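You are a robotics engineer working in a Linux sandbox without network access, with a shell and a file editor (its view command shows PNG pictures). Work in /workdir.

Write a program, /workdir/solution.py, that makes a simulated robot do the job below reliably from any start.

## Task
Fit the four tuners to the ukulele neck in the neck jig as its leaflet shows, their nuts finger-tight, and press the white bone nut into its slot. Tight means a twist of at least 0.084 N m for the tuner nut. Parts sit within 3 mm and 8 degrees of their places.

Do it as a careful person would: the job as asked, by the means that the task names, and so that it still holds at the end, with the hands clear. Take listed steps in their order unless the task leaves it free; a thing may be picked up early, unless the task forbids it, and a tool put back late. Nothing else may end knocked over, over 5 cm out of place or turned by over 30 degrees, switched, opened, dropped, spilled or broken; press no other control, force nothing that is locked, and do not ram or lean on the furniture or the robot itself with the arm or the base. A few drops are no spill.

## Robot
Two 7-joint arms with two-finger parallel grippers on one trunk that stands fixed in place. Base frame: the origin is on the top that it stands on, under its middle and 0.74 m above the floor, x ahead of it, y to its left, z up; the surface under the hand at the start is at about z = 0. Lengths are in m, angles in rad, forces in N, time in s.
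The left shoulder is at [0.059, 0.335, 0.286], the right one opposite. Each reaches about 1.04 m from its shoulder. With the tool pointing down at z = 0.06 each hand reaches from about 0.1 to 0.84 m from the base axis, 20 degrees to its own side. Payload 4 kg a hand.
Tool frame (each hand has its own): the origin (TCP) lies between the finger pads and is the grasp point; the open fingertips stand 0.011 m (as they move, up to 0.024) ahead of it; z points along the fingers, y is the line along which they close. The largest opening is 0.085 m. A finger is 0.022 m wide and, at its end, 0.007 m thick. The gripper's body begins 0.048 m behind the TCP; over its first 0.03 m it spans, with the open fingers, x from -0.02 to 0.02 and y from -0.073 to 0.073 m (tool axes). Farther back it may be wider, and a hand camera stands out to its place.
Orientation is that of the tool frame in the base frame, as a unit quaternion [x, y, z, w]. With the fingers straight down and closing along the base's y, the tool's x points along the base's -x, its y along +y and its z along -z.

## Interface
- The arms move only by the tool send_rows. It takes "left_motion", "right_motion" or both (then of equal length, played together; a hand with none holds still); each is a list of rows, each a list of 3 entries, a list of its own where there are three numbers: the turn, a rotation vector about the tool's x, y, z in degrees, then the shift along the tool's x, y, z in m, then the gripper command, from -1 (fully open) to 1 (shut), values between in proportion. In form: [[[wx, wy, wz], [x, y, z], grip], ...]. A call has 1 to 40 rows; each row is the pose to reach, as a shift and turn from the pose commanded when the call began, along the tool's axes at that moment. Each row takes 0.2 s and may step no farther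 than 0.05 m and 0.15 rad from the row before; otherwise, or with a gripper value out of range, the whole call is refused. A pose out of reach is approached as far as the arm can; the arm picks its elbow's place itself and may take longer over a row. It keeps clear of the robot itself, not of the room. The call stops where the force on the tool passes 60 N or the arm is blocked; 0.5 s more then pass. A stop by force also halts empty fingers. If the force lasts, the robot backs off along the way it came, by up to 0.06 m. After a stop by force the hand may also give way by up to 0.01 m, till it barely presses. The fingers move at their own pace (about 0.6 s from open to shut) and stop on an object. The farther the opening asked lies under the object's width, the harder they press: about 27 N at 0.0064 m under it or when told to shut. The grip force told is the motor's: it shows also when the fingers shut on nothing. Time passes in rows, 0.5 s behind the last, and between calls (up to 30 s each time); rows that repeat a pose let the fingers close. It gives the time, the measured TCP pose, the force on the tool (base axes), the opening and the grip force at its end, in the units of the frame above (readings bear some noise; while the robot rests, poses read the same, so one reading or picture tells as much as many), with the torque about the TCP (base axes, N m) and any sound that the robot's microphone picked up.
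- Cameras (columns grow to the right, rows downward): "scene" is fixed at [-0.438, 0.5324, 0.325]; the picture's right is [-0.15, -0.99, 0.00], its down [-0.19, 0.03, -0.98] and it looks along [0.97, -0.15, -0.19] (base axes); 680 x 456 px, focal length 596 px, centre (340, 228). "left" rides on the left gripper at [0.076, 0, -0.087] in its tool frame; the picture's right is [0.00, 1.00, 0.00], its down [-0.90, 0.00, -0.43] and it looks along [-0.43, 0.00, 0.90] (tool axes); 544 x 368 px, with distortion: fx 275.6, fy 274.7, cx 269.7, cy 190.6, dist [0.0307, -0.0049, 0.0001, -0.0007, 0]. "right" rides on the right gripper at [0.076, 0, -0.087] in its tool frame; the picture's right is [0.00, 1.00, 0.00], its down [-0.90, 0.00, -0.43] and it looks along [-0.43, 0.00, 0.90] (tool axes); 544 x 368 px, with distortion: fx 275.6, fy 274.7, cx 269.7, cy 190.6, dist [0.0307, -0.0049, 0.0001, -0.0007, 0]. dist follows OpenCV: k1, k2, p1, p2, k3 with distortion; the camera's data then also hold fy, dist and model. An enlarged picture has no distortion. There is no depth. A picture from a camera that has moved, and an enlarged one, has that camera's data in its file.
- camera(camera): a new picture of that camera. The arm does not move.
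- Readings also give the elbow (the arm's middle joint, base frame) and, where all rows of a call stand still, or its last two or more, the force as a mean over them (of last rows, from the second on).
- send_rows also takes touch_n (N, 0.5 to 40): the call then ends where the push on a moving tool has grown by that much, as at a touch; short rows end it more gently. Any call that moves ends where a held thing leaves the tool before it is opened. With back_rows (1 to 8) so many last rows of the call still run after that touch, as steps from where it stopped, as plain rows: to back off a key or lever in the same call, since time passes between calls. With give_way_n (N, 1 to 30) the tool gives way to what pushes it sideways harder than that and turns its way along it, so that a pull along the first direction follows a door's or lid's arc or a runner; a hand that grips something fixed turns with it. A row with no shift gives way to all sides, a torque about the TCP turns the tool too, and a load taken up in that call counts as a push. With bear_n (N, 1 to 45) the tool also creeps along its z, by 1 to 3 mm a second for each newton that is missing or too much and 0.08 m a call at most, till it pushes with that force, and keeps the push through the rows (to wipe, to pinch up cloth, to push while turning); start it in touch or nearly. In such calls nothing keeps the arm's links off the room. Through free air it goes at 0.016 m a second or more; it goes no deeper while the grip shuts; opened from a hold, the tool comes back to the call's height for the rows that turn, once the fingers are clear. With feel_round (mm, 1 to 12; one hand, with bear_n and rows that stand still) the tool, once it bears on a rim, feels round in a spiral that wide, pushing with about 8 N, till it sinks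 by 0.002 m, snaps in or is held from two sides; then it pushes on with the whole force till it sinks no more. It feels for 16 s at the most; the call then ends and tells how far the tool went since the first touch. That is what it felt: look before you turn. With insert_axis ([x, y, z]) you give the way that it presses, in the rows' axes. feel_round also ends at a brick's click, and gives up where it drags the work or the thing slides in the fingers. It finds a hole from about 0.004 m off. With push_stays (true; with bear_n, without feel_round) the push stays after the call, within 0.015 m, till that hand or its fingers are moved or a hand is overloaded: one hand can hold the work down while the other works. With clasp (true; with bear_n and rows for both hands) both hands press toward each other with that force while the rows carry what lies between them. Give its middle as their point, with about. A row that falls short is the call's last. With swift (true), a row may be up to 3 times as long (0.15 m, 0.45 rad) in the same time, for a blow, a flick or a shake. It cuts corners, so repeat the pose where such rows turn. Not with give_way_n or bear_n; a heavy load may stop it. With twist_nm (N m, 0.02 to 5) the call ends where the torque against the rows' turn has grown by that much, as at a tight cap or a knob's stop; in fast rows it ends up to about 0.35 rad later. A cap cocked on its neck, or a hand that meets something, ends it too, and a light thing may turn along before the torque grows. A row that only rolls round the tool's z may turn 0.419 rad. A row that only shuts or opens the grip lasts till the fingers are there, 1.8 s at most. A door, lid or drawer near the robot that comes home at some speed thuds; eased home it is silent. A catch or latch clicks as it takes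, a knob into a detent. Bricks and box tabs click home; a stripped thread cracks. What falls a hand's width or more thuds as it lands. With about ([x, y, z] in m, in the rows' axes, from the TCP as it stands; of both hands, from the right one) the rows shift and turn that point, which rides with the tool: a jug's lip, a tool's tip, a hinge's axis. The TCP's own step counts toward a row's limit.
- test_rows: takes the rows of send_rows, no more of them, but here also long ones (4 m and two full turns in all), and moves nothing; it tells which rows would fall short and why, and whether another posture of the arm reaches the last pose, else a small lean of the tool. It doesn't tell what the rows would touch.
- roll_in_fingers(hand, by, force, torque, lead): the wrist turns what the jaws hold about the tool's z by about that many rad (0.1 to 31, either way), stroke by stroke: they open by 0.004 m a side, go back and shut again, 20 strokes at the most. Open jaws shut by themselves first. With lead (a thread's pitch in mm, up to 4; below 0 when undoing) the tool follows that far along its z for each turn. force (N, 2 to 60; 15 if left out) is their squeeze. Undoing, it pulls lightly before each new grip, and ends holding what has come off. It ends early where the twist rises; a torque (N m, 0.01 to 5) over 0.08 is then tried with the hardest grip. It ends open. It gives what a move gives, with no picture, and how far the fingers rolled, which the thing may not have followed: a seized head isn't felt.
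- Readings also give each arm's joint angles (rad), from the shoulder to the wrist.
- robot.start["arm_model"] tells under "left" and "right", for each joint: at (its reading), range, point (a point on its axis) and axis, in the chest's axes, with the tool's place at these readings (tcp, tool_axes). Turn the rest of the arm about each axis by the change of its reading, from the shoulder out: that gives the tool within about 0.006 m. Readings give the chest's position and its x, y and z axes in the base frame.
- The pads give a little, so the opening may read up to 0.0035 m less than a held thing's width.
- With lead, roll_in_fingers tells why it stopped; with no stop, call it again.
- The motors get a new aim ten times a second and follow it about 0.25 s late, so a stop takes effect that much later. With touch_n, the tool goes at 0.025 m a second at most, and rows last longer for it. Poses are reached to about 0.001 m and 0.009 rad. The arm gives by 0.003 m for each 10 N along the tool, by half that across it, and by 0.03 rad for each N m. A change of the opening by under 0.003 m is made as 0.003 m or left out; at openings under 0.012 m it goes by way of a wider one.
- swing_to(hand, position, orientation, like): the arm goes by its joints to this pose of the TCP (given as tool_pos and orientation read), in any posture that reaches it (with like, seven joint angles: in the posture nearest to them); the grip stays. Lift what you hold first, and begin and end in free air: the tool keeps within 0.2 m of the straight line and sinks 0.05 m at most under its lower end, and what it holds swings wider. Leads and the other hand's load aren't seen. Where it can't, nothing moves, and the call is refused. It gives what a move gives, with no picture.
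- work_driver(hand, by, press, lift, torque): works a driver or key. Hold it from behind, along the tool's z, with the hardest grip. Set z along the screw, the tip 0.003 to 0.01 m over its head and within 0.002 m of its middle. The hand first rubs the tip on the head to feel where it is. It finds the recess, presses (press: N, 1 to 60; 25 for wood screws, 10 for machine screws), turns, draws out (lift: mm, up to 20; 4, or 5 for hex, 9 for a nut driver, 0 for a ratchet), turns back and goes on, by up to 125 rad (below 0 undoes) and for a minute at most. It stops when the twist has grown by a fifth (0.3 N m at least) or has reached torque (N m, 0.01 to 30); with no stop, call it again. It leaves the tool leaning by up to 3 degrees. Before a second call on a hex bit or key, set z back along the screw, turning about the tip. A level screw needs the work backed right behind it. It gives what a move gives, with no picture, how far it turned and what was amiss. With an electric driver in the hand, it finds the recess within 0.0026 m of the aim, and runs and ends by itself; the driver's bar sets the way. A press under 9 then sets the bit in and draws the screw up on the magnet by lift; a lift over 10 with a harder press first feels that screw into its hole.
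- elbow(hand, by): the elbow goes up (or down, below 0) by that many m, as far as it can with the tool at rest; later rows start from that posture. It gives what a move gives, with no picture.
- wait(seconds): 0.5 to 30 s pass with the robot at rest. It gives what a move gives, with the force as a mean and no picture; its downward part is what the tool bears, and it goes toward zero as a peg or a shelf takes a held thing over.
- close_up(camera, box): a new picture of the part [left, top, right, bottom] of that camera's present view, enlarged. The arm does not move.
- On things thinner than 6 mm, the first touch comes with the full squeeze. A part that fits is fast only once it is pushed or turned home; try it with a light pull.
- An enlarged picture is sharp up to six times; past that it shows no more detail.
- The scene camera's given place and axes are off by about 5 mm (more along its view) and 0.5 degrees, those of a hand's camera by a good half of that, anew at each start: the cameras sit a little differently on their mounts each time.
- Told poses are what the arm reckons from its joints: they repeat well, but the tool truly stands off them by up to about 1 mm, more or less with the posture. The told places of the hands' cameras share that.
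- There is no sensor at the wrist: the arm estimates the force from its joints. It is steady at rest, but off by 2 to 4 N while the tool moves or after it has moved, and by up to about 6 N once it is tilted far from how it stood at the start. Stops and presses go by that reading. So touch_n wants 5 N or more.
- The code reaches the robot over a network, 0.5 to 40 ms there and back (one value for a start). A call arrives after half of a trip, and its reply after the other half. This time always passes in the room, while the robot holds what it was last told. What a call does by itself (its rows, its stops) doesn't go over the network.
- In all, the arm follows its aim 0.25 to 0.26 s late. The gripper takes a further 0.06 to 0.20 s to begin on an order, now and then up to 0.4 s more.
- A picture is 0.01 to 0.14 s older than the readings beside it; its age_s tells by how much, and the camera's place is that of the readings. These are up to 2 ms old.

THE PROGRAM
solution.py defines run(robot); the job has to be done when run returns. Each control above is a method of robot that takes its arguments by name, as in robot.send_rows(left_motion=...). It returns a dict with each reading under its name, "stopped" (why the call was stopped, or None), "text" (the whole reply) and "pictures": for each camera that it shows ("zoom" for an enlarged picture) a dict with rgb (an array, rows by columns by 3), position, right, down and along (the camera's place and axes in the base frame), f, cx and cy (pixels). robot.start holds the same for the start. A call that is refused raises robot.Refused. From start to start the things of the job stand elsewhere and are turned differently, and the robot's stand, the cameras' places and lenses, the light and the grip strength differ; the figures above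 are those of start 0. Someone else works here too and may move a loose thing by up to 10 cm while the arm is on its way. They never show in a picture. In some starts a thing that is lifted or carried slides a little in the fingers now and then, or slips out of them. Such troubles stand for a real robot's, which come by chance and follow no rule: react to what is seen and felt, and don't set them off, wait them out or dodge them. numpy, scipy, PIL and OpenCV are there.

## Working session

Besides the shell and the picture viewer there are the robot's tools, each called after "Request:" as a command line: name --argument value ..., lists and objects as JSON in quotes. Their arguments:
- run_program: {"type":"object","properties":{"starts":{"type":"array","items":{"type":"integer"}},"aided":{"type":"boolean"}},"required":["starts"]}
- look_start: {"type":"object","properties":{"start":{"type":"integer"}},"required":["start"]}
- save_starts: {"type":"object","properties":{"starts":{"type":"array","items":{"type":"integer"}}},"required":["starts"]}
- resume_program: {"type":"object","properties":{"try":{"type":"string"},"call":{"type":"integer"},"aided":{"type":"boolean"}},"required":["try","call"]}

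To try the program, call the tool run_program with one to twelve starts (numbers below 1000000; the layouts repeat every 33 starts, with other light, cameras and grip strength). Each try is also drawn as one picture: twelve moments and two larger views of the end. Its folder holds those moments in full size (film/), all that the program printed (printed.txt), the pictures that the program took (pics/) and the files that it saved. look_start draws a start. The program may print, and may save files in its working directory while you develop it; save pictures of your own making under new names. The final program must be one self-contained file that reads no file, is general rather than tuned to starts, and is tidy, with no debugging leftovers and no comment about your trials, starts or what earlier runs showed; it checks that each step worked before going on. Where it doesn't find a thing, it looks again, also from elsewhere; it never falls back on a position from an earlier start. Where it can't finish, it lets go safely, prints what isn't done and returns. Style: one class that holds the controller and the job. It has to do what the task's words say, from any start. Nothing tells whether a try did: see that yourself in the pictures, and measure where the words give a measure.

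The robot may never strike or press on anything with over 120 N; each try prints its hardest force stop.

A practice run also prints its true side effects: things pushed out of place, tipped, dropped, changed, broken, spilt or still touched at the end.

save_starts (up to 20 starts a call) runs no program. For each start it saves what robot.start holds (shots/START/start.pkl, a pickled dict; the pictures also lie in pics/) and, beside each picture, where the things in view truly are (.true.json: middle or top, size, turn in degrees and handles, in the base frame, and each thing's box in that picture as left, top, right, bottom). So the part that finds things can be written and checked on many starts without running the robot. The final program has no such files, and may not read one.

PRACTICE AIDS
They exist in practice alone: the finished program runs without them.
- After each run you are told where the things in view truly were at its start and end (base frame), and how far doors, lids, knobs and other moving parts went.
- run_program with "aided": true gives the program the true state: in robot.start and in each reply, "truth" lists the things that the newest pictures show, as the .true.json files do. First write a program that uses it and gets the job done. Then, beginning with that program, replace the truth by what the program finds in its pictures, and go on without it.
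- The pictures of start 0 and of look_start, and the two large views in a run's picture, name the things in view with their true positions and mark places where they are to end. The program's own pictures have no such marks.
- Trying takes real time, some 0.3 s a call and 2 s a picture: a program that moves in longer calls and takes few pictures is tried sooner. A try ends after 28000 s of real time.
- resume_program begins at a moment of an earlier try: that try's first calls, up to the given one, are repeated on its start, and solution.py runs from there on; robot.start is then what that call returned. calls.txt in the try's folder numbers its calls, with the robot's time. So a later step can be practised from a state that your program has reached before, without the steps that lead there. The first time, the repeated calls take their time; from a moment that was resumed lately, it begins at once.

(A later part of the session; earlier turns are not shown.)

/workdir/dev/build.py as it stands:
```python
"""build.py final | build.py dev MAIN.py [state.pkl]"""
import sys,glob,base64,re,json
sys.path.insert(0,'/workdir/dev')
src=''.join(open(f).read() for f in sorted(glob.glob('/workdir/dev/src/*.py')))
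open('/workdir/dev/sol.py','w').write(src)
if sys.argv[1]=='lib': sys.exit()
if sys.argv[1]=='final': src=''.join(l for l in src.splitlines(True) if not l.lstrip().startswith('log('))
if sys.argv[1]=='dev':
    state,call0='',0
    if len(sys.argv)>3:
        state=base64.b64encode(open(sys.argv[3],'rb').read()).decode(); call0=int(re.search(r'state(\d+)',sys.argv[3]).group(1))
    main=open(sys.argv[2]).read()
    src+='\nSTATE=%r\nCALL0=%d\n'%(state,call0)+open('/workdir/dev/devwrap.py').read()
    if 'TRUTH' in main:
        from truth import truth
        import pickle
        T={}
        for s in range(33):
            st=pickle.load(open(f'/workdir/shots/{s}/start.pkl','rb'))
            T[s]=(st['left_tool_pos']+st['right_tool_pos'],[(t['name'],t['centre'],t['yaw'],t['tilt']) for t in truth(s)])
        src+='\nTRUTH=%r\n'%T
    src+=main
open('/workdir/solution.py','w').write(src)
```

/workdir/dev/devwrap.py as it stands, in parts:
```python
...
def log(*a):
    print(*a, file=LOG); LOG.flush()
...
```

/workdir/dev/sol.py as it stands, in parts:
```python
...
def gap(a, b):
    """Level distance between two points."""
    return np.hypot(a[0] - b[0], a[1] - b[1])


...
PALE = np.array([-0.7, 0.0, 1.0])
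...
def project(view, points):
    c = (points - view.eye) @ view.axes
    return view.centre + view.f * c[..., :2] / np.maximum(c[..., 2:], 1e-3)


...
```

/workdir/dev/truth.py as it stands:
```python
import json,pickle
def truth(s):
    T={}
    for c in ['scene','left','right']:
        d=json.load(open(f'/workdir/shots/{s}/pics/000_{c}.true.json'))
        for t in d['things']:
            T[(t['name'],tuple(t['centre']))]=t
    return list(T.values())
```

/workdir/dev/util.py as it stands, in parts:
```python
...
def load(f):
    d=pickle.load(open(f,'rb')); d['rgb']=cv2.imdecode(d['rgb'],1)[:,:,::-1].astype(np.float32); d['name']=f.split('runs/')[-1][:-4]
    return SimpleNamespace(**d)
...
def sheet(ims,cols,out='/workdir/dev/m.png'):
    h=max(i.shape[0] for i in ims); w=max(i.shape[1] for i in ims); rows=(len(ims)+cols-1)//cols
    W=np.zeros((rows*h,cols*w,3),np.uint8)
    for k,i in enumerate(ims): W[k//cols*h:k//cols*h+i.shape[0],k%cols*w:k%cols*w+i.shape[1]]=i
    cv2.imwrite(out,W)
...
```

```bash
cd /workdir; cat dev/src/c_fetch.py
```

```text
    def is_loose(self, name, pose):
        """Whether a part seen at this pose can be a loose one of this kit that lies on something."""
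        x, y = self.on_jig(pose[:3])[:2]
        if not (-0.47 < x < 0.4 and -0.32 < y < 0.42):
            return False
        if name == "neck":
            return True
        if any(thing.name == name and gap(thing.pose, pose) < 0.014 for thing in self.fitted):
            return False
        if name == "washer" and name not in self.dropped:
            return not self.is_on_jig(pose)
        slack = 0.016 if name == "washer" else 0.004
        return any(abs(max(self.levels(pose, margin)) - pose[2]) < slack for margin in (-0.003, 0.003))

    def note(self, part, pose, score):
        """Remember a loose thing, unless two close looks have not found it there."""
        apart = {"neck": 0.3, "tuner": 0.02}.get(part.name, 0.014)
        twins, doubts = ([t for t in things if t.name == part.name and gap(t.pose, pose) < apart]
                         for things in (self.known, self.dismissed))
        if len(doubts) > 1 or not self.is_loose(part.name, pose):
            return
        if not twins:
            self.known.append(SimpleNamespace(name=part.name, part=part, pose=pose, score=score,
                                              misses=[miss for t in doubts for miss in t.misses]))
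        elif score >= twins[0].score - 0.05 * (part is twins[0].part):
            twins[0].part, twins[0].pose, twins[0].score = part, pose, score

    def forget(self, *things):
        self.known = [thing for thing in self.known if not any(thing is gone for gone in things)]

    def dismiss(self, *things):
        self.forget(*things)
        self.dismissed += things

    def forms(self, name):
        """The ways that a part may lie."""
        return [KINDS[name]] + [part for part in FALLEN if part.name == name and name in self.dropped]

    def yaws(self, part, step):
        """The ways that a loose part may be turned; the neck lies about along the jig."""
        if part.name == "neck":
            return self.jig[3] + np.radians(np.arange(-90, 91, step))
        return np.arange(0, part.period - 0.01, np.radians(step))

    def note_all(self, view, centre, radius):
        """Remember every loose part that a picture shows round centre."""
        if radius > 0.1 and not any(thing.name == "neck" for thing in self.fitted):
            score, pose = search(view, HEAD, ORANGE, centre * [1, 1, 0], radius, self.yaws(KINDS["neck"], 6), 0.0025)[0]
            if score > KINDS["neck"].score:
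                self.note(KINDS["neck"], pose, score)
        for name in {name for name, _ in self.steps()[len(self.fitted):]} - {"neck"}:
            levels = self.levels(centre, radius) if name in self.dropped else [0.0]
            for part, z in itertools.product(self.forms(name), np.unique(np.round(levels, 3))):
                if name == "washer":
                    found = [(1.0, pose) for pose in brass_spots(view, np.r_[centre[:2], max(z, 0.012)], radius)]
                else:
                    found = search(view, part.outline, PALE, np.r_[centre[:2], z], radius, self.yaws(part, 12), 0.0012, 6)
                for score, pose in found:
                    if score > part.score:
                        self.note(part, pose, score)

    def look_further(self):
        """Look over the next strip of the table."""
        x, y, side = LOOKOUTS[self.lookouts % len(LOOKOUTS)]
        self.lookouts += 1
        ways = []
        for hand, turned, lean in itertools.product(self.jig_for, (0, 1), (0, 0.15, -0.15, 0.3)):
            axes = tool_down(self.jig[3] + np.pi * (side + turned), lean)
            eye = spot(self.jig, x, y, 0) - 0.39 * axes @ turn([0, -0.14, 0])[:, 2]
            ways.append(SimpleNamespace(hand=hand, poses=[(eye - axes @ self.mount[hand][0], axes)],
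                                        cost=6 * abs(lean) + 2 * turned * (y != 0)))
        way = self.easiest(ways)
        if way and self.travel(way.hand, *way.poses[0]):
            for left in (0, 0.47):
                view = self.snap(way.hand, left, 0, left + 0.53, 0.53)
                self.note_all(view, unproject(view, np.array(view.size) / 2, 0), 0.24)

    def look_round(self, hand, point):
        """Look from higher up for what lies round a point near the hand."""
        axes = self.aim[hand][1]
        self.spread(hand, 0.085)
        self.rise(hand, 0.17)
        if tilt_of(axes) > 0.5:
            self.travel(hand, self.aim[hand][0], tool_down(bearing(-axes[:, 0])))
        self.note_all(self.snap(hand, 0, 0, 1, 1), point, 0.15)

    def candidates(self, name):
        """The known things of a kind, after looking further if some are missing; those on the jig go first."""
        needed = sum(step[0] == name for step in self.steps()[len(self.fitted):])
        for looks in range(2 * len(LOOKOUTS) + 1):
            things = [thing for thing in self.known if thing.name == name]
            if len(things) >= needed or things and self.lookouts >= len(LOOKOUTS):
                return [thing for thing in things if self.is_on_jig(thing.pose)] or things
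            if looks == len(LOOKOUTS):
                self.dropped.add(name)
            self.look_further()
        raise RuntimeError(f"no {name} was found")

    def pinpoint(self, hand, thing):
        """Measure a thing from the hand above it; false if it isn't there."""
        for washer in [t for t in self.known if t.name == "washer" and gap(t.pose, thing.pose) < 0.07][:1]:
            if self.rack is None:
                self.find_rack(self.look(hand, washer.pose[:3], 0.13), washer.pose)
        if thing.name == "washer":
            return self.pinpoint_washer(hand, thing)
        if thing.name == "neck":
            return self.pinpoint_neck(hand, thing)
        view = self.look(hand, spot(thing.pose, 0, 0, 8), 0.055)
        self.note_all(view, thing.pose[:3], 0.045)
        found = [(*search(view, part.outline, PALE, thing.pose, 0.01, self.yaws(part, 4), 0.0006)[0], part)
                 for part in self.forms(thing.name)]
        log("forms", [round(f[0], 2) for f in found])
        score, pose, part = max(found, key=lambda f: f[0] - f[2].score)
        if score < part.score:
            return False
        pose = fit_pose([view], part.outline, pose, [0.001, 0.001, 1e-6, 0.05], PALE, (4, 3, 2))[0]
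        if thing.name == "bone nut" and thing.name in self.dropped:
            part, pose = bone_lies(view, part, pose)
        thing.part, thing.pose = part, pose
        return True

    def pinpoint_neck(self, hand, thing):
        view = self.look(hand, spot(thing.pose, 30, 0, 8), 0.11)
        score, pose = search(view, HEAD_NEAR, ORANGE, thing.pose, 0.025, self.yaws(thing.part, 4), 0.0012)[0]
        thing.pose = fit_pose([view], HEAD_NEAR, pose, [0.001, 0.001, 1e-6, 0.05], ORANGE, (4, 3, 2))[0]
        return score > thing.part.score

    def pinpoint_washer(self, hand, thing):
        """A washer may lie at any height or lean, so it takes two pictures, one from straight above."""
        (position, axes), near = self.aim[hand], thing.pose[:3]
        views = [self.look(hand, near, 0.04)]
        shift = min((0.08 * heading(a) for a in np.radians(np.arange(0, 360, 15))),
                    key=lambda s: self.strain(hand, position + s, axes)
                    + 100 * min(gap(views[0].eye + s, near), max(0.03, gap(views[0].eye, near))))
        self.move(hand, position + shift)
        views.append(self.look(hand, near, 0.04))
        self.move(hand, position)
        spots = [s for view in views for s in brass_spots(view, near, 0.024)]
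        if not spots:
            return False
        pose, share = find_washer(views, min(spots, key=lambda s: gap(s, near)))
        log("washer", round(share, 2), pose)
        pose[4:] *= tilt_of(attitude(pose)) > LEANING
        foot = pose[2] - 0.008 * np.sin(tilt_of(attitude(pose)))
        floor = min(self.levels(pose, 0.009), key=lambda z: abs(z - foot))
        pose[:3] = unproject(views[0], project(views[0], pose[:3]), pose[2] + floor - foot)
        thing.pose = pose
        return share > thing.part.score and self.is_loose("washer", pose)

    def find_rack(self, view, near):
        score, pose = search(view, RACK, PINE, near[:3] * [1, 1, 0], 0.09, np.radians(np.arange(0, 180, 2)), 0.001)[0]
        if score > 0.6:
            self.rack = fit_pose([view], RACK, pose, [0.002, 0.002, 1e-6, 0.03], PINE)[0]

    def surfaces(self):
        """The outlines of the level faces that a part may lie on."""
        bodies = [(JIG_TOPS, self.jig)] + [(RACK_TOPS, self.rack)] * (self.rack is not None)
        bodies += [(NECK_TOPS, thing.pose) for thing in self.known + self.fitted if thing.name == "neck"]
        return [placed(top, pose) for tops, pose in bodies for top in tops]

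    def levels(self, point, margin=0.0):
        """The heights of the faces that reach to within margin of a point."""
        return [0.0] + [top[0, 2] for top in self.surfaces() if cv2.pointPolygonTest(
            top[:, :2].astype(np.float32), tuple(point[:2].tolist()), True) > -margin]

    # ------------------------------------------------------------ taking things

    def obstacles(self, point, but=None):
        """Points on the upper edges of all that lies round a point."""
        outlines = self.surfaces()
        for other in self.known + self.fitted:
            if other is not but and other.name != "neck":
                outlines.append(placed(other.part.outline, other.pose))
                if other.part is KINDS["tuner"] and gap(other.pose, point) > 0.01:
                    outlines.append(placed(POST_TOP[::3], other.pose))
        points = np.vstack(outlines)[:, :3]
        return points[gap(points.T, point) < 0.35]

    def holds_on(self, thing, part):
        """Where the fingertips can take a part: their place, the tool's axes, its cant, and a cost."""
        if part.name == "washer":
            yield from self.holds_on_washer(thing)
            return
        for turned, (lean, cant) in itertools.product(part.turns, LEANS):
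            raised = PAD * abs(lean) + (part.width / 2 + 0.007) * abs(cant)
            yield (spot(thing.pose, *part.hold / MM) + raised * UP, tool_down(thing.pose[3] + turned, lean),
                   cant, 40 * abs(lean) + 90 * abs(cant))

    def holds_on_washer(self, thing):
        """The pads take a washer by its rim; one that lies flat on a face only by their corners."""
        middle, normal = spot(thing.pose, 0, 0, 1), attitude(thing.pose)[:, 2]
        tilt = tilt_of(attitude(thing.pose))
        floor = thing.pose[2] - 0.008 * np.sin(tilt)
        for yaw in bearing(-normal) + np.radians([0, 8, -8]) if tilt else KINDS["washer"].turns:
            sides = [max(self.levels(middle + side * heading(yaw + np.pi / 2))) for side in (-0.009, 0.009)]
            if not tilt and max(sides) > floor - 0.004:
                # They catch only at some places on the rim, so the hand is turned on after each miss.
                tried = sum(max(0, 1 - abs(wrap(yaw - bearing(miss[:, 0]), np.pi / 4)) / 0.2) for miss in thing.misses)
                for lean, cost in ((-0.35, 4), (0.35, 10)):
                    axes = tool_down(yaw, lean)
                    yield (middle + 0.0007 * axes[:, 2] - np.sign(lean) * 0.0095 * axes[:, 0], axes, 0,
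                           cost + 8 * tried)
                continue
            for lean, slide in itertools.product((0, 0.15, 0.3, 0.45) if tilt else (0, -0.2, 0.2),
                                                 np.array([0, 2, -2, 4, -4, 6, -6, 8, -8]) * MM):
                axes = tool_down(yaw, lean)
                tips = middle + 0.0025 * axes[:, 2] + slide * axes[:, 0]
                if lowest(tips, axes) > (floor if tilt else max(sides)):
                    yield tips, axes, 0, 24 * lean ** 2 + 8 * (tilt - lean) ** 2 + 200 * abs(slide)

    def grasps(self, thing, seat):
        """The ways to take a thing and then to bring it to its seat."""
        yield from self.grasps_as(thing, thing.part, seat, 0 if thing.part.ready else 40)
        if thing.part is KINDS["tuner"]:
            yield from self.grasps_as(thing, BY_THE_POST, seat, 25 - 6 * len(thing.misses))

    def grasps_as(self, thing, part, seat, extra):
        pose = thing.pose
        points = self.obstacles(spot(pose, *part.hold / MM), thing)
        for tips, axes, cant, cost in self.holds_on(thing, part):
            cost += extra + crowding(points, tips, axes, part.width)
            cost += sum(2 + 4 * (np.sum(axes * miss) > 2.99) for miss in thing.misses)
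            # The pads square the part up, so that it can be tilted only about their closing line.
            square = turn(axes[:, 1] * (np.r_[pose[4:], 0, 0][:2] @ axes[:2, 1])) @ turn(pose[3] * UP)
            canted = axes @ turn([cant, 0, 0])
            for hand in self.jig_for:
                held = SimpleNamespace(name=thing.name, part=part, hand=hand, thing=thing, axes=axes.T @ square,
                                       offset=(pose[:3] - tips) @ axes + UP * fingertip(part.width),
                                       origin=(tips - canted[:, 2] * fingertip(part.width), canted))
                yaw = bearing(seat[:3] - self.shoulder[hand]) + np.pi if part.period < 2 else None
                poses = [held.origin] + [self.tool_for(held, seat, yaw)] * part.ready
                yield SimpleNamespace(hand=hand, held=held, cost=cost,
                                      poses=[(above(p), a) for p, a in poses] + poses)

    def tool_for(self, held, seat, yaw=None):
        """The tool's pose that puts the held part at seat; a round part lets the hand face any yaw."""
        axes = attitude(seat) @ held.axes.T
        if yaw is not None:
            axes = turn(UP * (yaw - bearing(-axes[:, 0]))) @ axes
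        return seat[:3] - axes @ held.offset, axes

    def holds(self, held):
        return held is not None and self.grip[held.hand] == 1 and abs(self.width(held.hand) - held.part.width) < 0.003

    def fetch(self, name, seat):
        """Pick up a part that can go to seat; gives how it is held."""
        measured, self.dismissed = None, []
        for _ in range(50):
            things = [measured] if measured else self.candidates(name)
            way = self.easiest([way for thing in things for way in self.grasps(thing, seat)])
            if way is None:
                self.dismiss(*things)
                measured = None
                continue
            held, (position, axes) = way.held, way.poses[0]
            hand, thing, (tcp, tool) = way.hand, held.thing, self.aim[way.hand]
            if measured and gap(tcp, position) < 0.025 and np.linalg.norm(turn_of(tool @ axes.T)) < 0.3:
                measured = None
                if not self.grasp(held):
                    thing.misses.append(axes)
                    self.dropped.add(name)
                    continue
                self.forget(thing)
                self.vacated += [thing.pose[:3]] * int(thing.pose[2] < 0.003 and name != "neck")
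                if held.part.ready:
                    return held
                self.set_right(held)
                continue
            self.fingers(hand, 0.07)
            measured = None
            arrived = self.travel(hand, position, axes)
            if arrived and self.pinpoint(hand, thing):
                measured = thing
                continue
            thing.misses.append(axes)
            if arrived:
                self.dismiss(thing)
                self.look_round(hand, thing.pose[:3])
        raise RuntimeError(f"no {name} could be picked up")

    def release(self, held):
        self.fingers(held.hand, held.part.width + (0.015 if held.name == "neck" else 0.008))
        self.aim[held.hand] = self.pose(held.hand)

    def pinch(self, held):
        """Shut the fingers on a part; true if it is between them."""
        hand = held.hand
        if held.name == "washer":
            # A hard squeeze shoots a washer away unless it is held squarely, so a light one comes first.
            for width in (0.019, 0.013):
                self.fingers(hand, width)
            self.move(hand, held.origin[0] + 0.004 * UP)
            if self.width(hand) < 0.0139:
                return False
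        self.fingers(hand, 0)
        return self.holds(held)

    def grasp(self, held):
        """Go down on a part, shut the fingers and lift it; true if it came along."""
        hand, (position, axes) = held.hand, held.origin
        self.spread(hand, held.part.width + (0.016 if held.name == "neck" else 0.009))
        self.move(hand, above(position) - 0.005 * UP, axes)
        by_corners = held.name == "washer" and abs(held.offset[0]) > 0.009
        self.move(hand, position - 0.0025 * UP * by_corners, step=0.004, touch_n=TOUCH)
        if self.pose(hand)[0][2] < position[2] + 0.002:
            held.offset = held.offset + (position - self.pose(hand)[0]) * [1, 1, not by_corners] @ axes * [1, 0, 1]
            if self.pinch(held):
                self.held = held
                self.rise(hand, step=0.015)
                if self.holds(held):
                    return True
            self.release(held)
        self.rise(hand)
        return False

    def carry(self, held, position, axes):
        """Take a part to above this pose; the long neck goes straight and keeps its direction."""
        hand = held.hand
        if held.name != "neck":
            return self.travel(hand, above(position), axes) and self.holds(held)
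        self.rise(hand, CARRY + 0.008)
        return self.move(hand, above(position) + 0.008 * UP, axes, step=0.02) and self.holds(held)

    def set_down(self, held, position, axes):
        """Let go of a part with the tool at this pose; if it didn't get there, look where it lies."""
        hand = held.hand
        arrived = self.holds(held) and self.carry(held, position, axes)
        goal = position if arrived else np.r_[self.pose(hand)[0][:2], position[2]]
        for _ in range(3):
            if self.holds(held) and self.pose(hand)[0][2] > goal[2] + 0.003:
                self.move(hand, goal - 0.002 * UP, step=0.004, touch_n=5)
        arrived = arrived and self.holds(held)
        self.release(held)
        self.rise(hand)
        if not arrived:
            self.dropped.add(held.name)
            self.look_round(hand, goal)
        return arrived

    def put_back(self, held):
        if self.set_down(held, *held.origin):
            held.thing.misses.append(held.origin[1])
            self.known.append(held.thing)

    def set_right(self, held):
        """Take a part that can't be fitted as it is held to a free place, and stand it up there."""
        part, ways = held.part, []
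        corners = held.offset + part.corners @ held.axes.T
        for place in self.vacated:
            points = self.obstacles(place)
            cost = (10 * gap(place, held.origin[0]) + 1000 * max(0, 0.045 - gap(points.T, place).min())
                    + 300 * max(0, 0.16 - min(gap(place, p) for p in (self.chest, *self.shoulder.values()))))
            for yaw in np.radians(np.arange(0, 360, 30)):
                axes = tool_down(yaw, -RIGHTING) if part.tilt else turn(yaw * UP) @ held.origin[1]
                ahead = fingertip(part.width) * axes[:, 2]
                position = (place - axes @ corners.mean(0)) * [1, 1, 0]
                position[2] = -min(lowest(ahead, axes), *corners @ axes[2])
                ways.append(SimpleNamespace(hand=held.hand, poses=[(above(position), axes), (position, axes)],
                                            cost=cost + crowding(points, position + ahead, axes, 0.03), place=place))
        way = self.easiest(ways)
        if way is None:
            raise RuntimeError(f"there is no room to stand a {held.name} up")
        log("EV right", held.name, part.tilt, way.place, round(way.cost))
        if self.set_down(held, *way.poses[1]):
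            self.note(KINDS[held.name], np.r_[way.place, 0], 0)
        self.dropped.add(held.name)

    def measure_held(self, view, held):
        """Correct how the part sits in the fingers by a picture of it."""
        part = held.part
        grip = held.offset + held.axes @ part.hold

        def pose(values):
            return grip + values[:3] + turn(values[3:]) @ (held.offset - grip), turn(values[3:]) @ held.axes

        def shape(values, v):
            offset, axes = pose(values)
            return as_seen(part, v.tcp + v.tool @ offset, v.tool @ axes, v)

        fits = [fit([view], shape, [slide * MM, 0, 0, 0, 0, 0], part.play, part.material, (16, 8, 4, 2))
                for slide in (0, 2.5, -2.5, 5, -5)]
        values, share = max(fits, key=lambda found: found[1] - 30 * abs(found[0][0]))
        held.offset, held.axes = pose(values)
        log("held", held.name, round(share, 2), values * 1000)
```

```bash
cd /workdir; cat dev/src/d_job.py
```

```text
    # ------------------------------------------------------------ putting things in

    def seat(self, name, place, hand=None):
        """The pose that a part is let down to, as this hand reckons it."""
        jig = self.jig_for.get(hand, self.jig)
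        turned = np.copysign(np.pi / 2, place[1]) if name == "tuner" else 0.0
        return np.r_[spot(jig, *place, FITTINGS[name].z), jig[3] + turned]

    def facing(self, held, seat):
        """The best yaw of the hand for a round part at a post; None for the other parts."""
        if held.part.period > 2:
            return None
        points, ways = self.obstacles(seat[:3]), []
        for turned in np.radians(np.arange(-135, 136, 15)):
            yaw = bearing(self.shoulder[held.hand] - seat[:3]) + turned
            strokes = (0, 0.8, 1.6, 2.4) if held.name == "nut" else (0,)
            poses = [self.tool_for(held, seat, yaw - stroke) for stroke in strokes]
            tips = poses[0][0] + poses[0][1][:, 2] * fingertip(0.016)
            cost = crowding(points[points[:, 2] > 0.04], tips, poses[0][1], 0.016)
            ways.append(SimpleNamespace(hand=held.hand, poses=poses, yaw=yaw,
                                        cost=cost + abs(turned) * (held.name == "nut")))
        way = self.easiest(ways)
        if way is None:
            raise RuntimeError("a post is out of reach")
        return way.yaw

    def sight(self, view, held, place):
        """The seat of a part, corrected by where a picture shows the mark of its place."""
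        how, seat = FITTINGS[held.name], self.seat(held.name, place, held.hand)
        jig = self.jig_for[held.hand]
        on_post = held.part.period < 2
        guess = np.r_[spot(jig, *np.multiply(place, on_post), how.mark_z), jig[3]]
        mark, share = max((fit_pose([view], mark, guess, [0.001, 0.001, 1e-4, 0.004], how.material, (16, 8, 4, 2))
                           for mark in how.marks), key=lambda found: found[1])
        log("mark", round(share, 2), (mark - guess) * 1000)
        if share < 0.4 or gap(mark, guess) > 0.003:
            return seat
        return np.r_[mark[:3] + turn(UP * (mark[3] - guess[3])) @ (seat[:3] - guess[:3]), seat[3] + mark[3] - guess[3]]

    def insert(self, held, place):
        """Bring a part over its place, measure both and let it down; true if it went in."""
        hand, how, seat = held.hand, FITTINGS[held.name], self.seat(held.name, place, held.hand)
        yaw = self.facing(held, seat)
        if not self.carry(held, *self.tool_for(held, seat, yaw)):
            return False
        for _ in range(2):
            position, axes = self.tool_for(held, seat, yaw)
            # A camera that leans over a round part sees the post only if the part stands off it.
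            aside = -how.hover * axes[:, 2] * [1, 1, 0] * (yaw is not None and axes[2, 0] > 0)
            self.move(hand, position + how.hover * UP + aside, axes, step=0.02)
            if not self.holds(held):
                return False
            view = self.look(hand, spot(seat, how.field[0] / MM, 0, how.field[1] / MM) + aside / 2, how.field[2])
            self.measure_held(view, held)
            position, axes = self.tool_for(held, self.sight(view, held, place), yaw)
            self.move(hand, position + how.entry * UP, axes, step=0.01)
            position[2] += max(0, seat[2] - lowest(position + fingertip(self.width(hand)) * axes[:, 2], axes))
            self.move(hand, position - 0.003 * UP, step=0.002, touch_n=5 if held.name == "neck" else TOUCH)
            log("short", held.name, (self.pose(hand)[0] - position) * 1000)
            if self.pose(hand)[0][2] > position[2] + how.slack and held.name != "neck" and self.holds(held):
                self.play(hand, [self.aim[hand]] * 4, bear_n=8, feel_round=3)
                log("felt", (self.pose(hand)[0] - position) * 1000)
            if self.pose(hand)[0][2] <= position[2] + how.slack or not self.holds(held):
                return self.holds(held)
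            self.move(hand, self.aim[hand][0] + 0.004 * UP)
            self.aim[hand] = self.pose(hand)
            self.rise(hand, position[2] + how.hover, step=0.01)
        return False

    def press(self, hand, place, z, force, opening=0.0):
        """Press the fingertips down on a point of the jig; gives by how much they stay above it."""
        jig = self.jig_for[hand]
        position = spot(jig, *place, z) + fingertip(opening) * UP
        way = self.easiest([SimpleNamespace(hand=hand, cost=0, poses=[(position, tool_down(jig[3] + turned))])
                            for turned in np.radians([0, 90, 180, 270])])
        if way is None or not self.travel(hand, above(position) + 0.005 * UP, way.poses[0][1]):
            raise RuntimeError("the work is out of reach")
        self.fingers(hand, opening)
        self.move(hand, position - 0.002 * UP, step=0.004, touch_n=TOUCH)
        self.play(hand, [self.aim[hand]] * 10, bear_n=force)
        height = self.pose(hand)[0][2] - position[2]
        log("pressed", height * 1000, self.snapped)
        self.rise(hand)
        self.aim[hand] = self.pose(hand)
        return height

    def shows(self, hand, name, place):
        """Whether a picture from the hand above shows a part in its place."""
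        seat, part = self.seat(name, place, hand), KINDS[name]
        view = self.look(hand, seat[:3] + 0.015 * UP, 0.09 if name == "neck" else 0.045)
        yaws = self.yaws(part, 6) if name == "nut" else [seat[3]]
        score, pose = max((search(view, FITTINGS[name].rim, weights, seat, 0.008, yaws, 0.0004)[0]
                           for weights in part.material.reshape(3, -1).T), key=lambda found: found[0])
        log("shows", round(score, 2), round(gap(pose, seat) * 1000, 1))
        return score > 0.5 and gap(pose, seat) < 0.0028

    def fell_in(self, held, place):
        """Whether a part that slipped out of the fingers above its place has dropped into it."""
        hand, seat = held.hand, self.seat(held.name, place, held.hand)
        if self.holds(held) or gap(self.pose(hand)[0] + self.pose(hand)[1] @ held.offset, seat) > 0.01:
            return False
        self.release(held)
        self.rise(hand)
        return self.shows(hand, held.name, place)

    def screw_down(self, held, place):
        """Turn the held nut till the twist is reached twice in a row; true if it is then down."""
        hand, axes = held.hand, self.aim[held.hand][1]
        lowest = spot(self.jig_for[hand], *place, WASHER_TOP + 1.3) + fingertip(KINDS["nut"].width) * UP
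        if tilt_of(axes) > 0.03 or not self.holds(held):
            self.release(held)
            self.move(hand, lowest + THREAD * MM * UP, tool_down(bearing(-axes[:, 0])), step=0.003)
        turned, stops = 0.0, 0
        while stops < 2 and turned < 60:
            by = 2.0 if stops else 7.0
            if turned:
                position = self.aim[hand][0] if gap(self.aim[hand][0], lowest) < 0.003 else lowest
                self.move(hand, np.r_[position[:2], lowest[2] + (by - 2) / (2 * np.pi) * PITCH * MM])
            self.order(hand, "roll_in_fingers", self.aim[hand],
                       {"hand": hand, "by": by, "force": 20, "torque": TWIST, "lead": PITCH})
            self.spread(hand, KINDS["nut"].width + 0.008)
            self.aim[hand] = self.pose(hand)
            rolled = self.now["fingers rolled"]
            turned += max(rolled, 0.5)
            stops = stops + 1 if "torque asked" in (self.now["stopped"] or "") and (not stops or rolled < 0.3) else 0
            log("rolled", turned, stops, (self.pose(hand)[0] - lowest) * 1000)
        return stops == 2 and turned / (2 * np.pi) * PITCH > THREAD - 1.5

    def secure(self, held, place):
        """Let go of a part that is in, finish it as its kind needs, and check that it sits."""
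        hand = held.hand
        if held.name == "nut":
            tight = self.screw_down(held, place)
            self.rise(hand)
            return tight
        self.release(held)
        self.rise(hand)
        if held.name == "tuner":
            return self.shows(hand, held.name, place)
        if held.name == "neck":
            return any(self.press(hand, place, HEAD_TOP, force) < 0.0015 for force in (10, 20))
        if held.name == "washer":
            if self.shows(hand, held.name, place):
                return True
            self.press(hand, place, WASHER_TOP, 8, 0.0105)
            return self.shows(hand, held.name, place)
        for force in (22, 35):
            self.press(hand, place, BONE_TOP, force)
            if self.snapped:
                return True
        return False

    # ------------------------------------------------------------ the job

    def install(self, name, place):
        """Fetch a part and fit it, anew if it is lost or does not go in."""
        for _ in range(8):
            held = self.fetch(name, self.seat(name, place))
            self.snapped = False
            if self.insert(held, place) or self.fell_in(held, place):
                pose = self.pose(held.hand)
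                if self.secure(held, place):
                    self.fitted.append(SimpleNamespace(name=name, part=held.part, pose=self.seat(name, place)))
                    return
                if name == "nut":
                    raise RuntimeError("a nut would not go down its thread")
                self.travel(held.hand, above(pose[0]), pose[1])
                self.grasp(SimpleNamespace(**{**vars(held), "origin": pose}))
            self.put_back(held)
        raise RuntimeError(f"the {name} would not go in")

    def steps(self):
        return ([("tuner", post) for post in POSTS] + [("neck", (0, 0))]
                + [(name, post) for name in ("washer", "nut") for post in POSTS] + [("bone nut", SLOT)])

    def work(self):
        self.find_jig()
        for hand in reversed(HANDS):
            if gap(self.shoulder[hand], self.jig) < 0.68:
                self.calibrate(hand)
        for _ in range(3):
            self.look_further()
        for name, place in self.steps():
            self.install(name, place)

    def withdraw(self):
        """Set down what is still held and take the hands away from the work."""
        if self.holds(self.held):
            self.put_back(self.held)
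        if self.active is not None:
            self.rise(self.active)
            self.fingers(self.active, 0.07)
            self.park(self.active)

    def run(self):
        for stage in (self.work, self.withdraw):
            try:
                stage()
            except (RuntimeError, self.robot.Refused) as trouble:
                print(f"Stopped: {trouble}.")
        left = [name for name, _ in self.steps()[len(self.fitted):]]
        print("Not done: " + ", ".join(left) + "." if left else "The tuners and the bone nut are fitted.")


def run(robot):
    UkuleleFitter(robot).run()
```

```bash
cd /workdir; cat dev/util.py; cat dev/m9.py; cat dev/dr.py; cat dev/devwrap.py | head -90; ls runs | tail -8
```

```text
import sys,pickle,glob,os,time,re
sys.path.insert(0,'/workdir/dev')
os.system('python3 /workdir/dev/build.py lib')
from sol import *
from truth import truth
np.set_printoptions(suppress=True,linewidth=200,precision=4)
def load(f):
    d=pickle.load(open(f,'rb')); d['rgb']=cv2.imdecode(d['rgb'],1)[:,:,::-1].astype(np.float32); d['name']=f.split('runs/')[-1][:-4]
    return SimpleNamespace(**d)
def state(f):
    u=UkuleleFitter.__new__(UkuleleFitter); u.__dict__.update(pickle.load(open(f,'rb'))); return u
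def fresh(s):
    return UkuleleFitter(SimpleNamespace(start=pickle.load(open(f'/workdir/shots/{s}/start.pkl','rb'))))
def show(v,outs=(),k=1.0,text=None,mask=False,gain=1.0):
    im=cv2.resize(np.clip(v.rgb*gain,0,255).astype(np.uint8)[:,:,::-1],None,fx=k,fy=k,interpolation=cv2.INTER_CUBIC if k>=1 else cv2.INTER_AREA)
    if mask:
        u,w=np.meshgrid(np.arange(4,v.size[0]-4,5),np.arange(4,v.size[1]-4,5)); px=np.stack([u,w],-1)
        for p in px[~visible(v,unproject(v,px,0.))]: cv2.circle(im,(int(p[0]*k),int(p[1]*k)),0,(0,0,255),-1)
    for n,E in enumerate(outs):
        for p in project(v,E[:,:3]):
            if np.all(np.abs(p)<1e4): cv2.circle(im,tuple(np.round((p+0.5)*k-0.5).astype(int).tolist()),0 if k<1.3 else 1,[(0,255,0),(255,255,0),(255,0,255),(0,0,255)][n%4],-1)
    cv2.putText(im,text if text is not None else getattr(v,'name',''),(3,13),0,0.42,(0,255,255),1)
    return im
def sheet(ims,cols,out='/workdir/dev/m.png'):
    h=max(i.shape[0] for i in ims); w=max(i.shape[1] for i in ims); rows=(len(ims)+cols-1)//cols
    W=np.zeros((rows*h,cols*w,3),np.uint8)
    for k,i in enumerate(ims): W[k//cols*h:k//cols*h+i.shape[0],k%cols*w:k%cols*w+i.shape[1]]=i
    cv2.imwrite(out,W)
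if __name__=='__main__':
    sheet([show(load(f),k=float(sys.argv[2])) for f in sys.argv[3:]],int(sys.argv[1]))
# drop parts on purpose and let the program recover
def drop(d, held, lean, cant, z, where=None):
    h = held.hand; p, a = d.aim[h]
    if where is not None: d.travel(h, above(where), a); p = d.aim[h][0]
    if lean or cant:
        out = bearing(p - d.shoulder[h])
        b = turn(heading(out + np.pi / 2) * 0) @ a @ turn([cant, lean, 0])
        d.travel(h, np.r_[p[:2], 0.12], b)
    d.move(h, np.r_[p[:2], z]); d.fingers(h, 0.06); d.rise(h, 0.1)
    d.put_back(held)
def run(robot):
    d = make(robot)
    try:
        if not STATE:
            d.find_jig()
            for hand in reversed(HANDS):
                if gap(d.shoulder[hand], d.jig) < 0.68: d.calibrate(hand)
            for _ in range(3): d.look_further()
        for name, tilts in PLAN:
            seat = d.seat(name, SLOT if name == 'bone nut' else POSTS[0])
            d.steps = lambda: [(name, 0)]
            held = d.fetch(name, seat)
            for lean, cant, z in tilts:
                log('EV drop', name, lean, cant); drop(d, held, lean, cant, z)
                near = [t for t in d.known if t.name == name and gap(t.pose, held.origin[0]) < 0.1]
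                others = [t for t in d.known if t.name == name and not any(t is n for n in near)]
                d.forget(*others); d.dropped.add(name)
                held = d.fetch(name, seat); d.known += others
            d.put_back(held)
    except Exception: log(traceback.format_exc()); raise
Dev.save = lambda s, tag: None
PLAN = [('nut', [(0, 0, 0.092), (1.2, 0, 0.05), (-1.3, 0, 0.06)]),
        ('bone nut', [(0, 0, 0.092), (0, 0.8, 0.07), (0, -0.8, 0.09)]),
        ('tuner', [(0, 0, 0.092), (-1.1, 0, 0.07), (0, 1.0, 0.08), (0, -1.0, 0.08), (1.0, 0, 0.1)])]
import sys,re
for d in sys.argv[1:]:
    print('=====',d); tr=[]; name=''
    for l in open(d+'/log.txt'):
        l=l.rstrip()
        if l.startswith('EV drop'): name=l.split()[2]; print('\n'+l[3:],end=' ')
        elif l.startswith('   truth'):
            m=re.search(r"'name': '(.*?)'.*'centre': (\[.*?\]).*'yaw': (.*?), 'tilt': (\d+)",l)
            if {'tuner':'ukulele tuner','nut':'tuner nut','bone':'bone','washer':'washer','neck':'neck'}.get(name,'xx') in m.group(1): tr=['t%s'%m.group(4),m.group(2).replace(' ','')]
        elif 'picture' in l and 'look_round' in l: print('R'+l.split()[0],*tr,end=' '); tr=[]
        elif 'picture' in l and 'pinpoint' in l: print('P'+l.split()[0],*tr[:1],end=' '); tr=[]
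        elif l.startswith('forms'): print(re.sub(r'np.float\d+| |\(|\)','',l[6:]).replace('0.','.'),end=' ')
        elif l.startswith('pinpoint'): print('->'+('ok' if 'True' in l else 'NO')+l.split(']')[-1].strip(),end=' ')
        elif l.startswith('grasped'): print('G' if 'True' in l else 'MISS',end=' ')
        elif l.startswith('EV right'): print('RIGHT%s'%l.split()[-1],end=' ')
        elif l.startswith('known'): print('L',end='')
        elif 'REFUSED' in l: print('ref',end=' ')
        elif 'out of reach' in l: print('short'+l.split()[0],end=' ')
        elif 'left the tool' in l: print('lost'+l.split()[0],end=' ')
    print()


# ======================= development wrapper (never in the final file)
import pickle, time, base64, traceback, json
np.set_printoptions(suppress=True, linewidth=200, precision=4)
LOG = open('log.txt', 'w')
def log(*a):
    print(*a, file=LOG); LOG.flush()
class Spy:
    def __init__(s, robot):
        s._r = robot; s.start = robot.start; s.Refused = robot.Refused; s.n = CALL0
    def __getattr__(s, name):
        f = getattr(s._r, name)
        def g(**k):
            s.n += 1
            try: o = f(**k)
            except Exception as e:
                log('#%d %s REFUSED %s' % (s.n, name, e)); raise
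            if 'truth' in o and name in ('close_up', 'camera'): s.truth = o['truth']
            if name == 'close_up': return o
            h = k.get('hand') or ('left' if 'left_motion' in k else 'right')
            if name == 'wait': h = getattr(s, 'h', 'left')
            s.h = h
            extra = {a: b for a, b in k.items() if a not in ('hand', 'left_motion', 'right_motion', 'position', 'orientation', 'like')}
            if h + '_tool_pos' in o:
                known = ('time', 'left_', 'right_', 'chest', 'truth')
                rest = ' / '.join(l for l in o['text'].split('\n') if l.strip() and not l.startswith(known) and 'joints allow' not in l)
                log('#%d t%.1f %s %s n%d %s p%s F%s T%s w%.4f f%.0f q%s %s' % (s.n, o['time'], name[:5], h[0], len(k.get(h + '_motion', [])), extra or '', o[h + '_tool_pos'], o[h + '_contact_force'], o[h + '_wrist_torque'] if extra else '', o[h + '_width'], o[h + '_finger_force'], np.round(o[h + '_joint angles'], 2).tolist(), rest[:400]))
            else: log('#%d %s %s' % (s.n, name, o['text'][:600]))
            return o
        return g
class Dev(UkuleleFitter):
    def snap(s, hand, *box):
        v = UkuleleFitter.snap(s, hand, *box)
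        names = [f.name for f in traceback.extract_stack() if f.name not in ('snap', 'look', '<lambda>', '<listcomp>')]
        name = 'v%04d_%s' % (s.robot.n, names[-1])
        d = dict(v.__dict__); d['rgb'] = cv2.imencode('.png', v.rgb.astype(np.uint8)[:, :, ::-1])[1]; d['hand'] = hand
        d['truth'] = self_truth = s.robot.__dict__.get('truth')
        for t in self_truth or []:
            c = np.array(t.get('centre', t.get('middle', [9, 9, 9])))
            if gap(c, v.tcp) < (0.06 if 'neck' in t['name'] else 0.022): log('   truth', {k: b for k, b in t.items() if k not in ('box', 'size', 'handles', 'boxes')}, 'rel tcp', (c - v.tcp) @ v.tool * 1000)
        pickle.dump(d, open(name + '.pkl', 'wb')); log('#%d picture %s' % (s.robot.n, name))
        return v
    def pinpoint(s, hand, thing):
        before = thing.pose.copy(); ok = UkuleleFitter.pinpoint(s, hand, thing); log('pinpoint', thing.name, ok, before, thing.pose, '' if thing.part.ready else thing.part.tilt); return ok
    def look_further(s):
        UkuleleFitter.look_further(s); log('known', s.brief())
    def brief(s):
        return ' '.join('%s%s:%.2f(%.3f,%.3f,%.0f)' % (t.name[:2], '' if t.part.ready else t.part.tilt, t.score, *t.pose[:2], t.pose[2] * 1000) for t in s.known)
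    def grasp(s, held):
        log('grasp', held.hand, held.name, held.origin[0], 'z axis', held.origin[1][:, 2], 'offset', held.offset * 1000); ok = UkuleleFitter.grasp(s, held); log('grasped', ok); return ok
    def install(s, name, place):
        s.save('before %s %s' % (name, place)); UkuleleFitter.install(s, name, place)
    def put_back(s, held):
        log('PUT BACK', held.name); UkuleleFitter.put_back(s, held)
    def look_round(s, hand, point):
        UkuleleFitter.look_round(s, hand, point); log('LOOKED ROUND', s.brief())
    def withdraw(s):
        s.save('end'); UkuleleFitter.withdraw(s)
    def save(s, tag):
        d = {k: v for k, v in s.__dict__.items() if k not in ('robot', 'work')}
        d['now'] = {k: v for k, v in d['now'].items() if k not in ('pictures', 'truth')}
        pickle.dump(d, open('state%04d.pkl' % s.robot.n, 'wb')); log('== state', s.robot.n, tag)
def make(robot):
    spy = Spy(robot)
    if STATE:
        d = Dev.__new__(Dev); d.held = None; d.snapped = False; d.__dict__.update(pickle.loads(base64.b64decode(STATE))); d.robot = spy
        for k, b in dict(dismissed=[], dropped=set(), vacated=[]).items(): d.__dict__.setdefault(k, b)
        d.held = None
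        for t in d.known + d.fitted:
            p = t.__dict__.get('part')
            t.part = KINDS[t.name] if p is None or p.ready else [q for q in FALLEN + [UPSIDE_DOWN] if q.outline.shape == p.outline.shape and np.allclose(q.outline, p.outline)][0]
        return d
    return Dev(spy)
024_start58
024_start64
024_start65
025_start14
026_start35
026_start40
026_start49
026_start53
```

```bash
cd /workdir; cat > dev/t19.py <<'EOF'
from util import *
# gather the pictures with fallen things and their truth
import json
rows=[]
for f in sorted(glob.glob('/workdir/runs/02[456]_start*/v*_pinpoint.pkl')+glob.glob('/workdir/runs/02[456]_start*/v*_look_round.pkl')):
    d=pickle.load(open(f,'rb'))
    for t in d.get('truth') or []:
        if t.get('tilt',0)>40 and 'leaflet' not in t['name'] and 'washer' not in t['name']:
            c=np.array(t.get('centre',t.get('middle')))
            if gap(c,d['tcp'])<0.15: rows.append((f,t))
for f,t in rows: print(f.split('runs/')[1],t['name'],t.get('centre'),t.get('yaw'),t['tilt'],t.get('size'))
print(rows[0][1])
pickle.dump(rows,open('/workdir/dev/fallen.pkl','wb'))
EOF
cd dev; python3 t19.py | cut -c1-170 | awk 'NR%2==0' | head -50
```

```text
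026_start35/v0122_look_round.pkl white bone nut [0.381, -0.188, 0.005] -124.0 180 [0.006, 0.036, 0.01]
026_start35/v0126_pinpoint.pkl white bone nut [0.381, -0.188, 0.005] -124.0 180 [0.006, 0.036, 0.01]
026_start35/v0156_pinpoint.pkl white bone nut [0.339, -0.248, 0.005] 111.0 180 [0.006, 0.036, 0.01]
026_start35/v0177_pinpoint.pkl white bone nut [0.336, -0.232, 0.009] 84.0 90 [0.006, 0.036, 0.01]
026_start35/v0193_pinpoint.pkl white bone nut [0.34, -0.247, 0.003] 76.0 90 [0.006, 0.036, 0.01]
026_start35/v0227_pinpoint.pkl white bone nut [0.352, -0.193, 0.003] 10.0 90 [0.006, 0.036, 0.01]
026_start35/v0283_pinpoint.pkl white bone nut [0.249, -0.155, 0.003] -66.0 90 [0.006, 0.036, 0.01]
026_start40/v0179_pinpoint.pkl white bone nut [0.262, -0.252, 0.005] 156.0 180 [0.006, 0.036, 0.01]
026_start40/v0206_pinpoint.pkl white bone nut [0.264, -0.237, 0.003] 120.0 90 [0.006, 0.036, 0.01]
026_start40/v0254_look_round.pkl ukulele tuner [0.109, 0.094, 0.022] -118.0 90 [0.022, 0.044, 0.042]
026_start40/v0295_look_round.pkl ukulele tuner [0.332, -0.155, 0.028] -37.0 90 [0.022, 0.044, 0.042]
026_start40/v0347_look_round.pkl ukulele tuner [0.332, -0.155, 0.028] -37.0 90 [0.022, 0.044, 0.042]
026_start40/v0382_look_round.pkl ukulele tuner [0.332, -0.155, 0.028] -37.0 90 [0.022, 0.044, 0.042]
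026_start40/v0396_look_round.pkl ukulele tuner [0.332, -0.155, 0.028] -37.0 90 [0.022, 0.044, 0.042]
026_start49/v0099_pinpoint.pkl tuner nut [0.194, -0.272, 0.003] -161.0 180 [0.013, 0.015, 0.006]
026_start49/v0145_pinpoint.pkl white bone nut [0.475, -0.088, 0.003] 48.0 90 [0.006, 0.036, 0.01]
026_start49/v0157_pinpoint.pkl white bone nut [0.475, -0.088, 0.003] 48.0 90 [0.006, 0.036, 0.01]
026_start49/v0169_pinpoint.pkl white bone nut [0.475, -0.088, 0.003] 48.0 90 [0.006, 0.036, 0.01]
026_start49/v0181_pinpoint.pkl white bone nut [0.475, -0.088, 0.003] 48.0 90 [0.006, 0.036, 0.01]
026_start49/v0193_pinpoint.pkl white bone nut [0.475, -0.088, 0.003] 48.0 90 [0.006, 0.036, 0.01]
026_start49/v0214_pinpoint.pkl white bone nut [0.475, -0.088, 0.003] 48.0 90 [0.006, 0.036, 0.01]
026_start53/v0061_pinpoint.pkl tuner nut [0.462, 0.357, 0.003] 1.0 180 [0.013, 0.015, 0.006]
026_start53/v0076_pinpoint.pkl tuner nut [0.465, 0.335, 0.003] 1.0 180 [0.013, 0.015, 0.006]
026_start53/v0097_look_round.pkl tuner nut [0.465, 0.336, 0.003] 1.0 180 [0.013, 0.015, 0.006]
026_start53/v0112_look_round.pkl tuner nut [0.465, 0.336, 0.003] 1.0 180 [0.013, 0.015, 0.006]
026_start53/v0115_pinpoint.pkl tuner nut [0.465, 0.336, 0.003] 1.0 180 [0.013, 0.015, 0.006]
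026_start53/v0118_pinpoint.pkl tuner nut [0.465, 0.336, 0.003] 1.0 180 [0.013, 0.015, 0.006]
026_start53/v0131_pinpoint.pkl tuner nut [0.465, 0.336, 0.003] 1.0 180 [0.013, 0.015, 0.006]
026_start53/v0134_pinpoint.pkl tuner nut [0.465, 0.336, 0.003] 1.0 180 [0.013, 0.015, 0.006]
026_start53/v0159_pinpoint.pkl tuner nut [0.465, 0.336, 0.003] 1.0 180 [0.013, 0.015, 0.006]
026_start53/v0162_pinpoint.pkl tuner nut [0.465, 0.336, 0.003] 1.0 180 [0.013, 0.015, 0.006]
026_start53/v0187_pinpoint.pkl tuner nut [0.465, 0.336, 0.003] 1.0 180 [0.013, 0.015, 0.006]
026_start53/v0202_look_round.pkl tuner nut [0.465, 0.335, 0.003] 1.0 180 [0.013, 0.015, 0.006]
026_start53/v0205_pinpoint.pkl tuner nut [0.465, 0.335, 0.003] 1.0 180 [0.013, 0.015, 0.006]
026_start53/v0230_pinpoint.pkl tuner nut [0.465, 0.335, 0.003] 1.0 180 [0.013, 0.015, 0.006]
026_start53/v0236_pinpoint.pkl tuner nut [0.465, 0.335, 0.003] 1.0 180 [0.013, 0.015, 0.006]
026_start53/v0274_pinpoint.pkl ukulele tuner [0.369, 0.565, 0.011] -13.0 90 [0.022, 0.044, 0.042]
026_start53/v0303_pinpoint.pkl ukulele tuner [0.444, 0.642, 0.011] -159.0 90 [0.022, 0.044, 0.042]
026_start53/v0308_pinpoint.pkl ukulele tuner [0.444, 0.642, 0.011] -159.0 90 [0.022, 0.044, 0.042]
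026_start53/v0379_look_round.pkl ukulele tuner [0.511, 0.148, 0.011] -159.0 90 [0.022, 0.044, 0.042]
026_start53/v0385_pinpoint.pkl ukulele tuner [0.511, 0.148, 0.011] -159.0 90 [0.022, 0.044, 0.042]
026_start53/v0392_pinpoint.pkl ukulele tuner [0.511, 0.148, 0.011] -159.0 90 [0.022, 0.044, 0.042]
{'name': 'tuner nut', 'centre': [0.449, 0.312, 0.007], 'size': [0.013, 0.015, 0.006], 'yaw': -90.0, 'tilt': 90, 'foot_top_z': [-0.003, 0.016]}
```

```bash
cd /workdir; cat > dev/t20.py <<'EOF'
from util import *
rows=pickle.load(open('/workdir/dev/fallen.pkl','rb'))
ims=[]; seen=set()
for f,t in rows:
    if 'ukulele' not in t['name']: continue
    v=load(f); c=np.array(t['centre']); key=(tuple(c),f.split('_')[-1][:4])
    if key in seen: continue
    p=project(v,c); r=0.036*v.f/np.linalg.norm(c-v.eye)
    if not(0<p[0]<v.size[0] and 0<p[1]<v.size[1]): continue
    seen.add(key)
    M=np.array([[110/r,0,110-110/r*p[0]],[0,110/r,110-110/r*p[1]]])
    im=cv2.warpAffine(v.rgb,M,(220,220),flags=cv2.INTER_CUBIC)
    sh=np.log(np.clip(im,0,255)+10)@PALE; sh=np.clip((sh-np.median(sh))*400+100,0,255).astype(np.uint8)
    a=np.clip(im,0,255).astype(np.uint8)[:,:,::-1].copy(); cv2.putText(a,v.name[4:],(2,11),0,0.35,(0,255,255),1)
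    ims+=[np.hstack([a,cv2.cvtColor(sh,cv2.COLOR_GRAY2BGR)])]
print(len(ims)); sheet(ims,3)
EOF
cd dev; python3 t20.py; sed -n '/#145 /,/#158 /p' ../runs/026_start49/log.txt | cut -c1-230
```

```text
9
#145 picture v0145_pinpoint
forms [0.67, 0.97]
pinpoint bone nut True [ 0.4718 -0.0929  0.      1.0472] [ 0.4723 -0.0916 -0.      0.9805] 90
grasp left bone nut [ 0.4776 -0.0836  0.0242] z axis [ 0.0334  0.0498 -0.9982] offset [-11.0618  -0.      23.6239]
#146 t295.7 send_ l n1  p[0.4779, -0.0839, 0.0873] F[1.0, -0.8, -0.8] T w0.0452 f0 q[0.83, 0.87, 0.04, 1.24, 0.02, 1.05, -1.8] 
#147 t299.5 send_ l n16 {'touch_n': 7.0} p[0.4778, -0.0837, 0.0331] F[0.5, -0.4, 0.9] T[-0.01, 0.21, 0.11] w0.0452 f0 q[0.83, 0.95, 0.05, 1.27, 0.02, 0.94, -1.8] stopped in row 16 (left hand): the force on the tool changed by as m
#148 t300.4 send_ l n2  p[0.4776, -0.0839, 0.0928] F[2.2, -0.4, -2.5] T w0.0452 f0 q[0.84, 0.86, 0.06, 1.24, 0.02, 1.06, -1.79] 
grasped False
#149 t301.6 send_ l n1  p[0.4772, -0.0839, 0.0919] F[1.8, -1.2, -2.2] T w0.0700 f0 q[0.84, 0.86, 0.06, 1.24, 0.02, 1.05, -1.79] 
#150 t302.8 swing l n0  p[0.476, -0.0863, 0.0923] F[2.2, -1.4, -1.4] T w0.0700 f0 q[0.89, 0.89, 0.02, 1.19, 0.18, 1.11, -1.93] 
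   truth {'name': 'white bone nut', 'centre': [0.475, -0.088, 0.003], 'yaw': 48.0, 'tilt': 90, 'foot_top_z': [0.0, 0.006]} rel tcp [-17.9197  -0.1479  87.5057]
#151 picture v0151_pinpoint
forms [0.67, 0.97]
pinpoint bone nut True [ 0.4723 -0.0916 -0.      0.9805] [ 0.4724 -0.0921 -0.      0.9822] 90
grasp left bone nut [ 0.4763 -0.0864  0.0252] z axis [ 0.0994  0.1489 -0.9838] offset [-11.3021   0.      23.5933]
#152 t304.3 send_ l n1  p[0.4759, -0.0862, 0.0866] F[2.2, -1.5, -1.1] T w0.0452 f0 q[0.89, 0.9, 0.02, 1.2, 0.17, 1.1, -1.93] 
#153 t308.2 send_ l n16 {'touch_n': 7.0} p[0.4762, -0.0868, 0.0318] F[1.6, 0.2, -1.3] T[0.0, 0.29, 0.27] w0.0452 f1 q[0.89, 0.98, 0.04, 1.23, 0.17, 1.0, -1.95] stopped in row 16 (left hand): the force on the tool changed by as muc
#154 t309.1 send_ l n2  p[0.4765, -0.0855, 0.0919] F[1.9, -0.8, -2.8] T w0.0452 f0 q[0.89, 0.89, 0.04, 1.19, 0.16, 1.11, -1.92] 
grasped False
#155 t310.1 send_ l n1  p[0.4767, -0.0856, 0.0919] F[2.1, -0.8, -2.0] T w0.0700 f0 q[0.89, 0.89, 0.04, 1.19, 0.16, 1.11, -1.92] 
#156 t311.1 swing l n0  p[0.4774, -0.0843, 0.0915] F[1.8, -1.4, 0.1] T w0.0700 f0 q[0.8, 0.87, -0.03, 1.23, 0.09, 1.06, -1.83] 
   truth {'name': 'white bone nut', 'centre': [0.475, -0.088, 0.003], 'yaw': 48.0, 'tilt': 90, 'foot_top_z': [0.0, 0.006]} rel tcp [-9.4693  0.1957 88.1022]
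#157 picture v0157_pinpoint
forms [0.67, 0.97]
pinpoint bone nut True [ 0.4724 -0.0921 -0.      0.9822] [ 0.4721 -0.0919 -0.      0.9795] 90
grasp left bone nut [ 0.4774 -0.0839  0.0242] z axis [ 0.0334  0.0498 -0.9982] offset [-11.0618   0.      23.6239]
#158 t313.0 send_ l n1  p[0.4776, -0.0843, 0.0873] F[2.4, -1.6, -0.5] T w0.0452 f0 q[0.8, 0.87, -0.03, 1.24, 0.09, 1.05, -1.84] 
```

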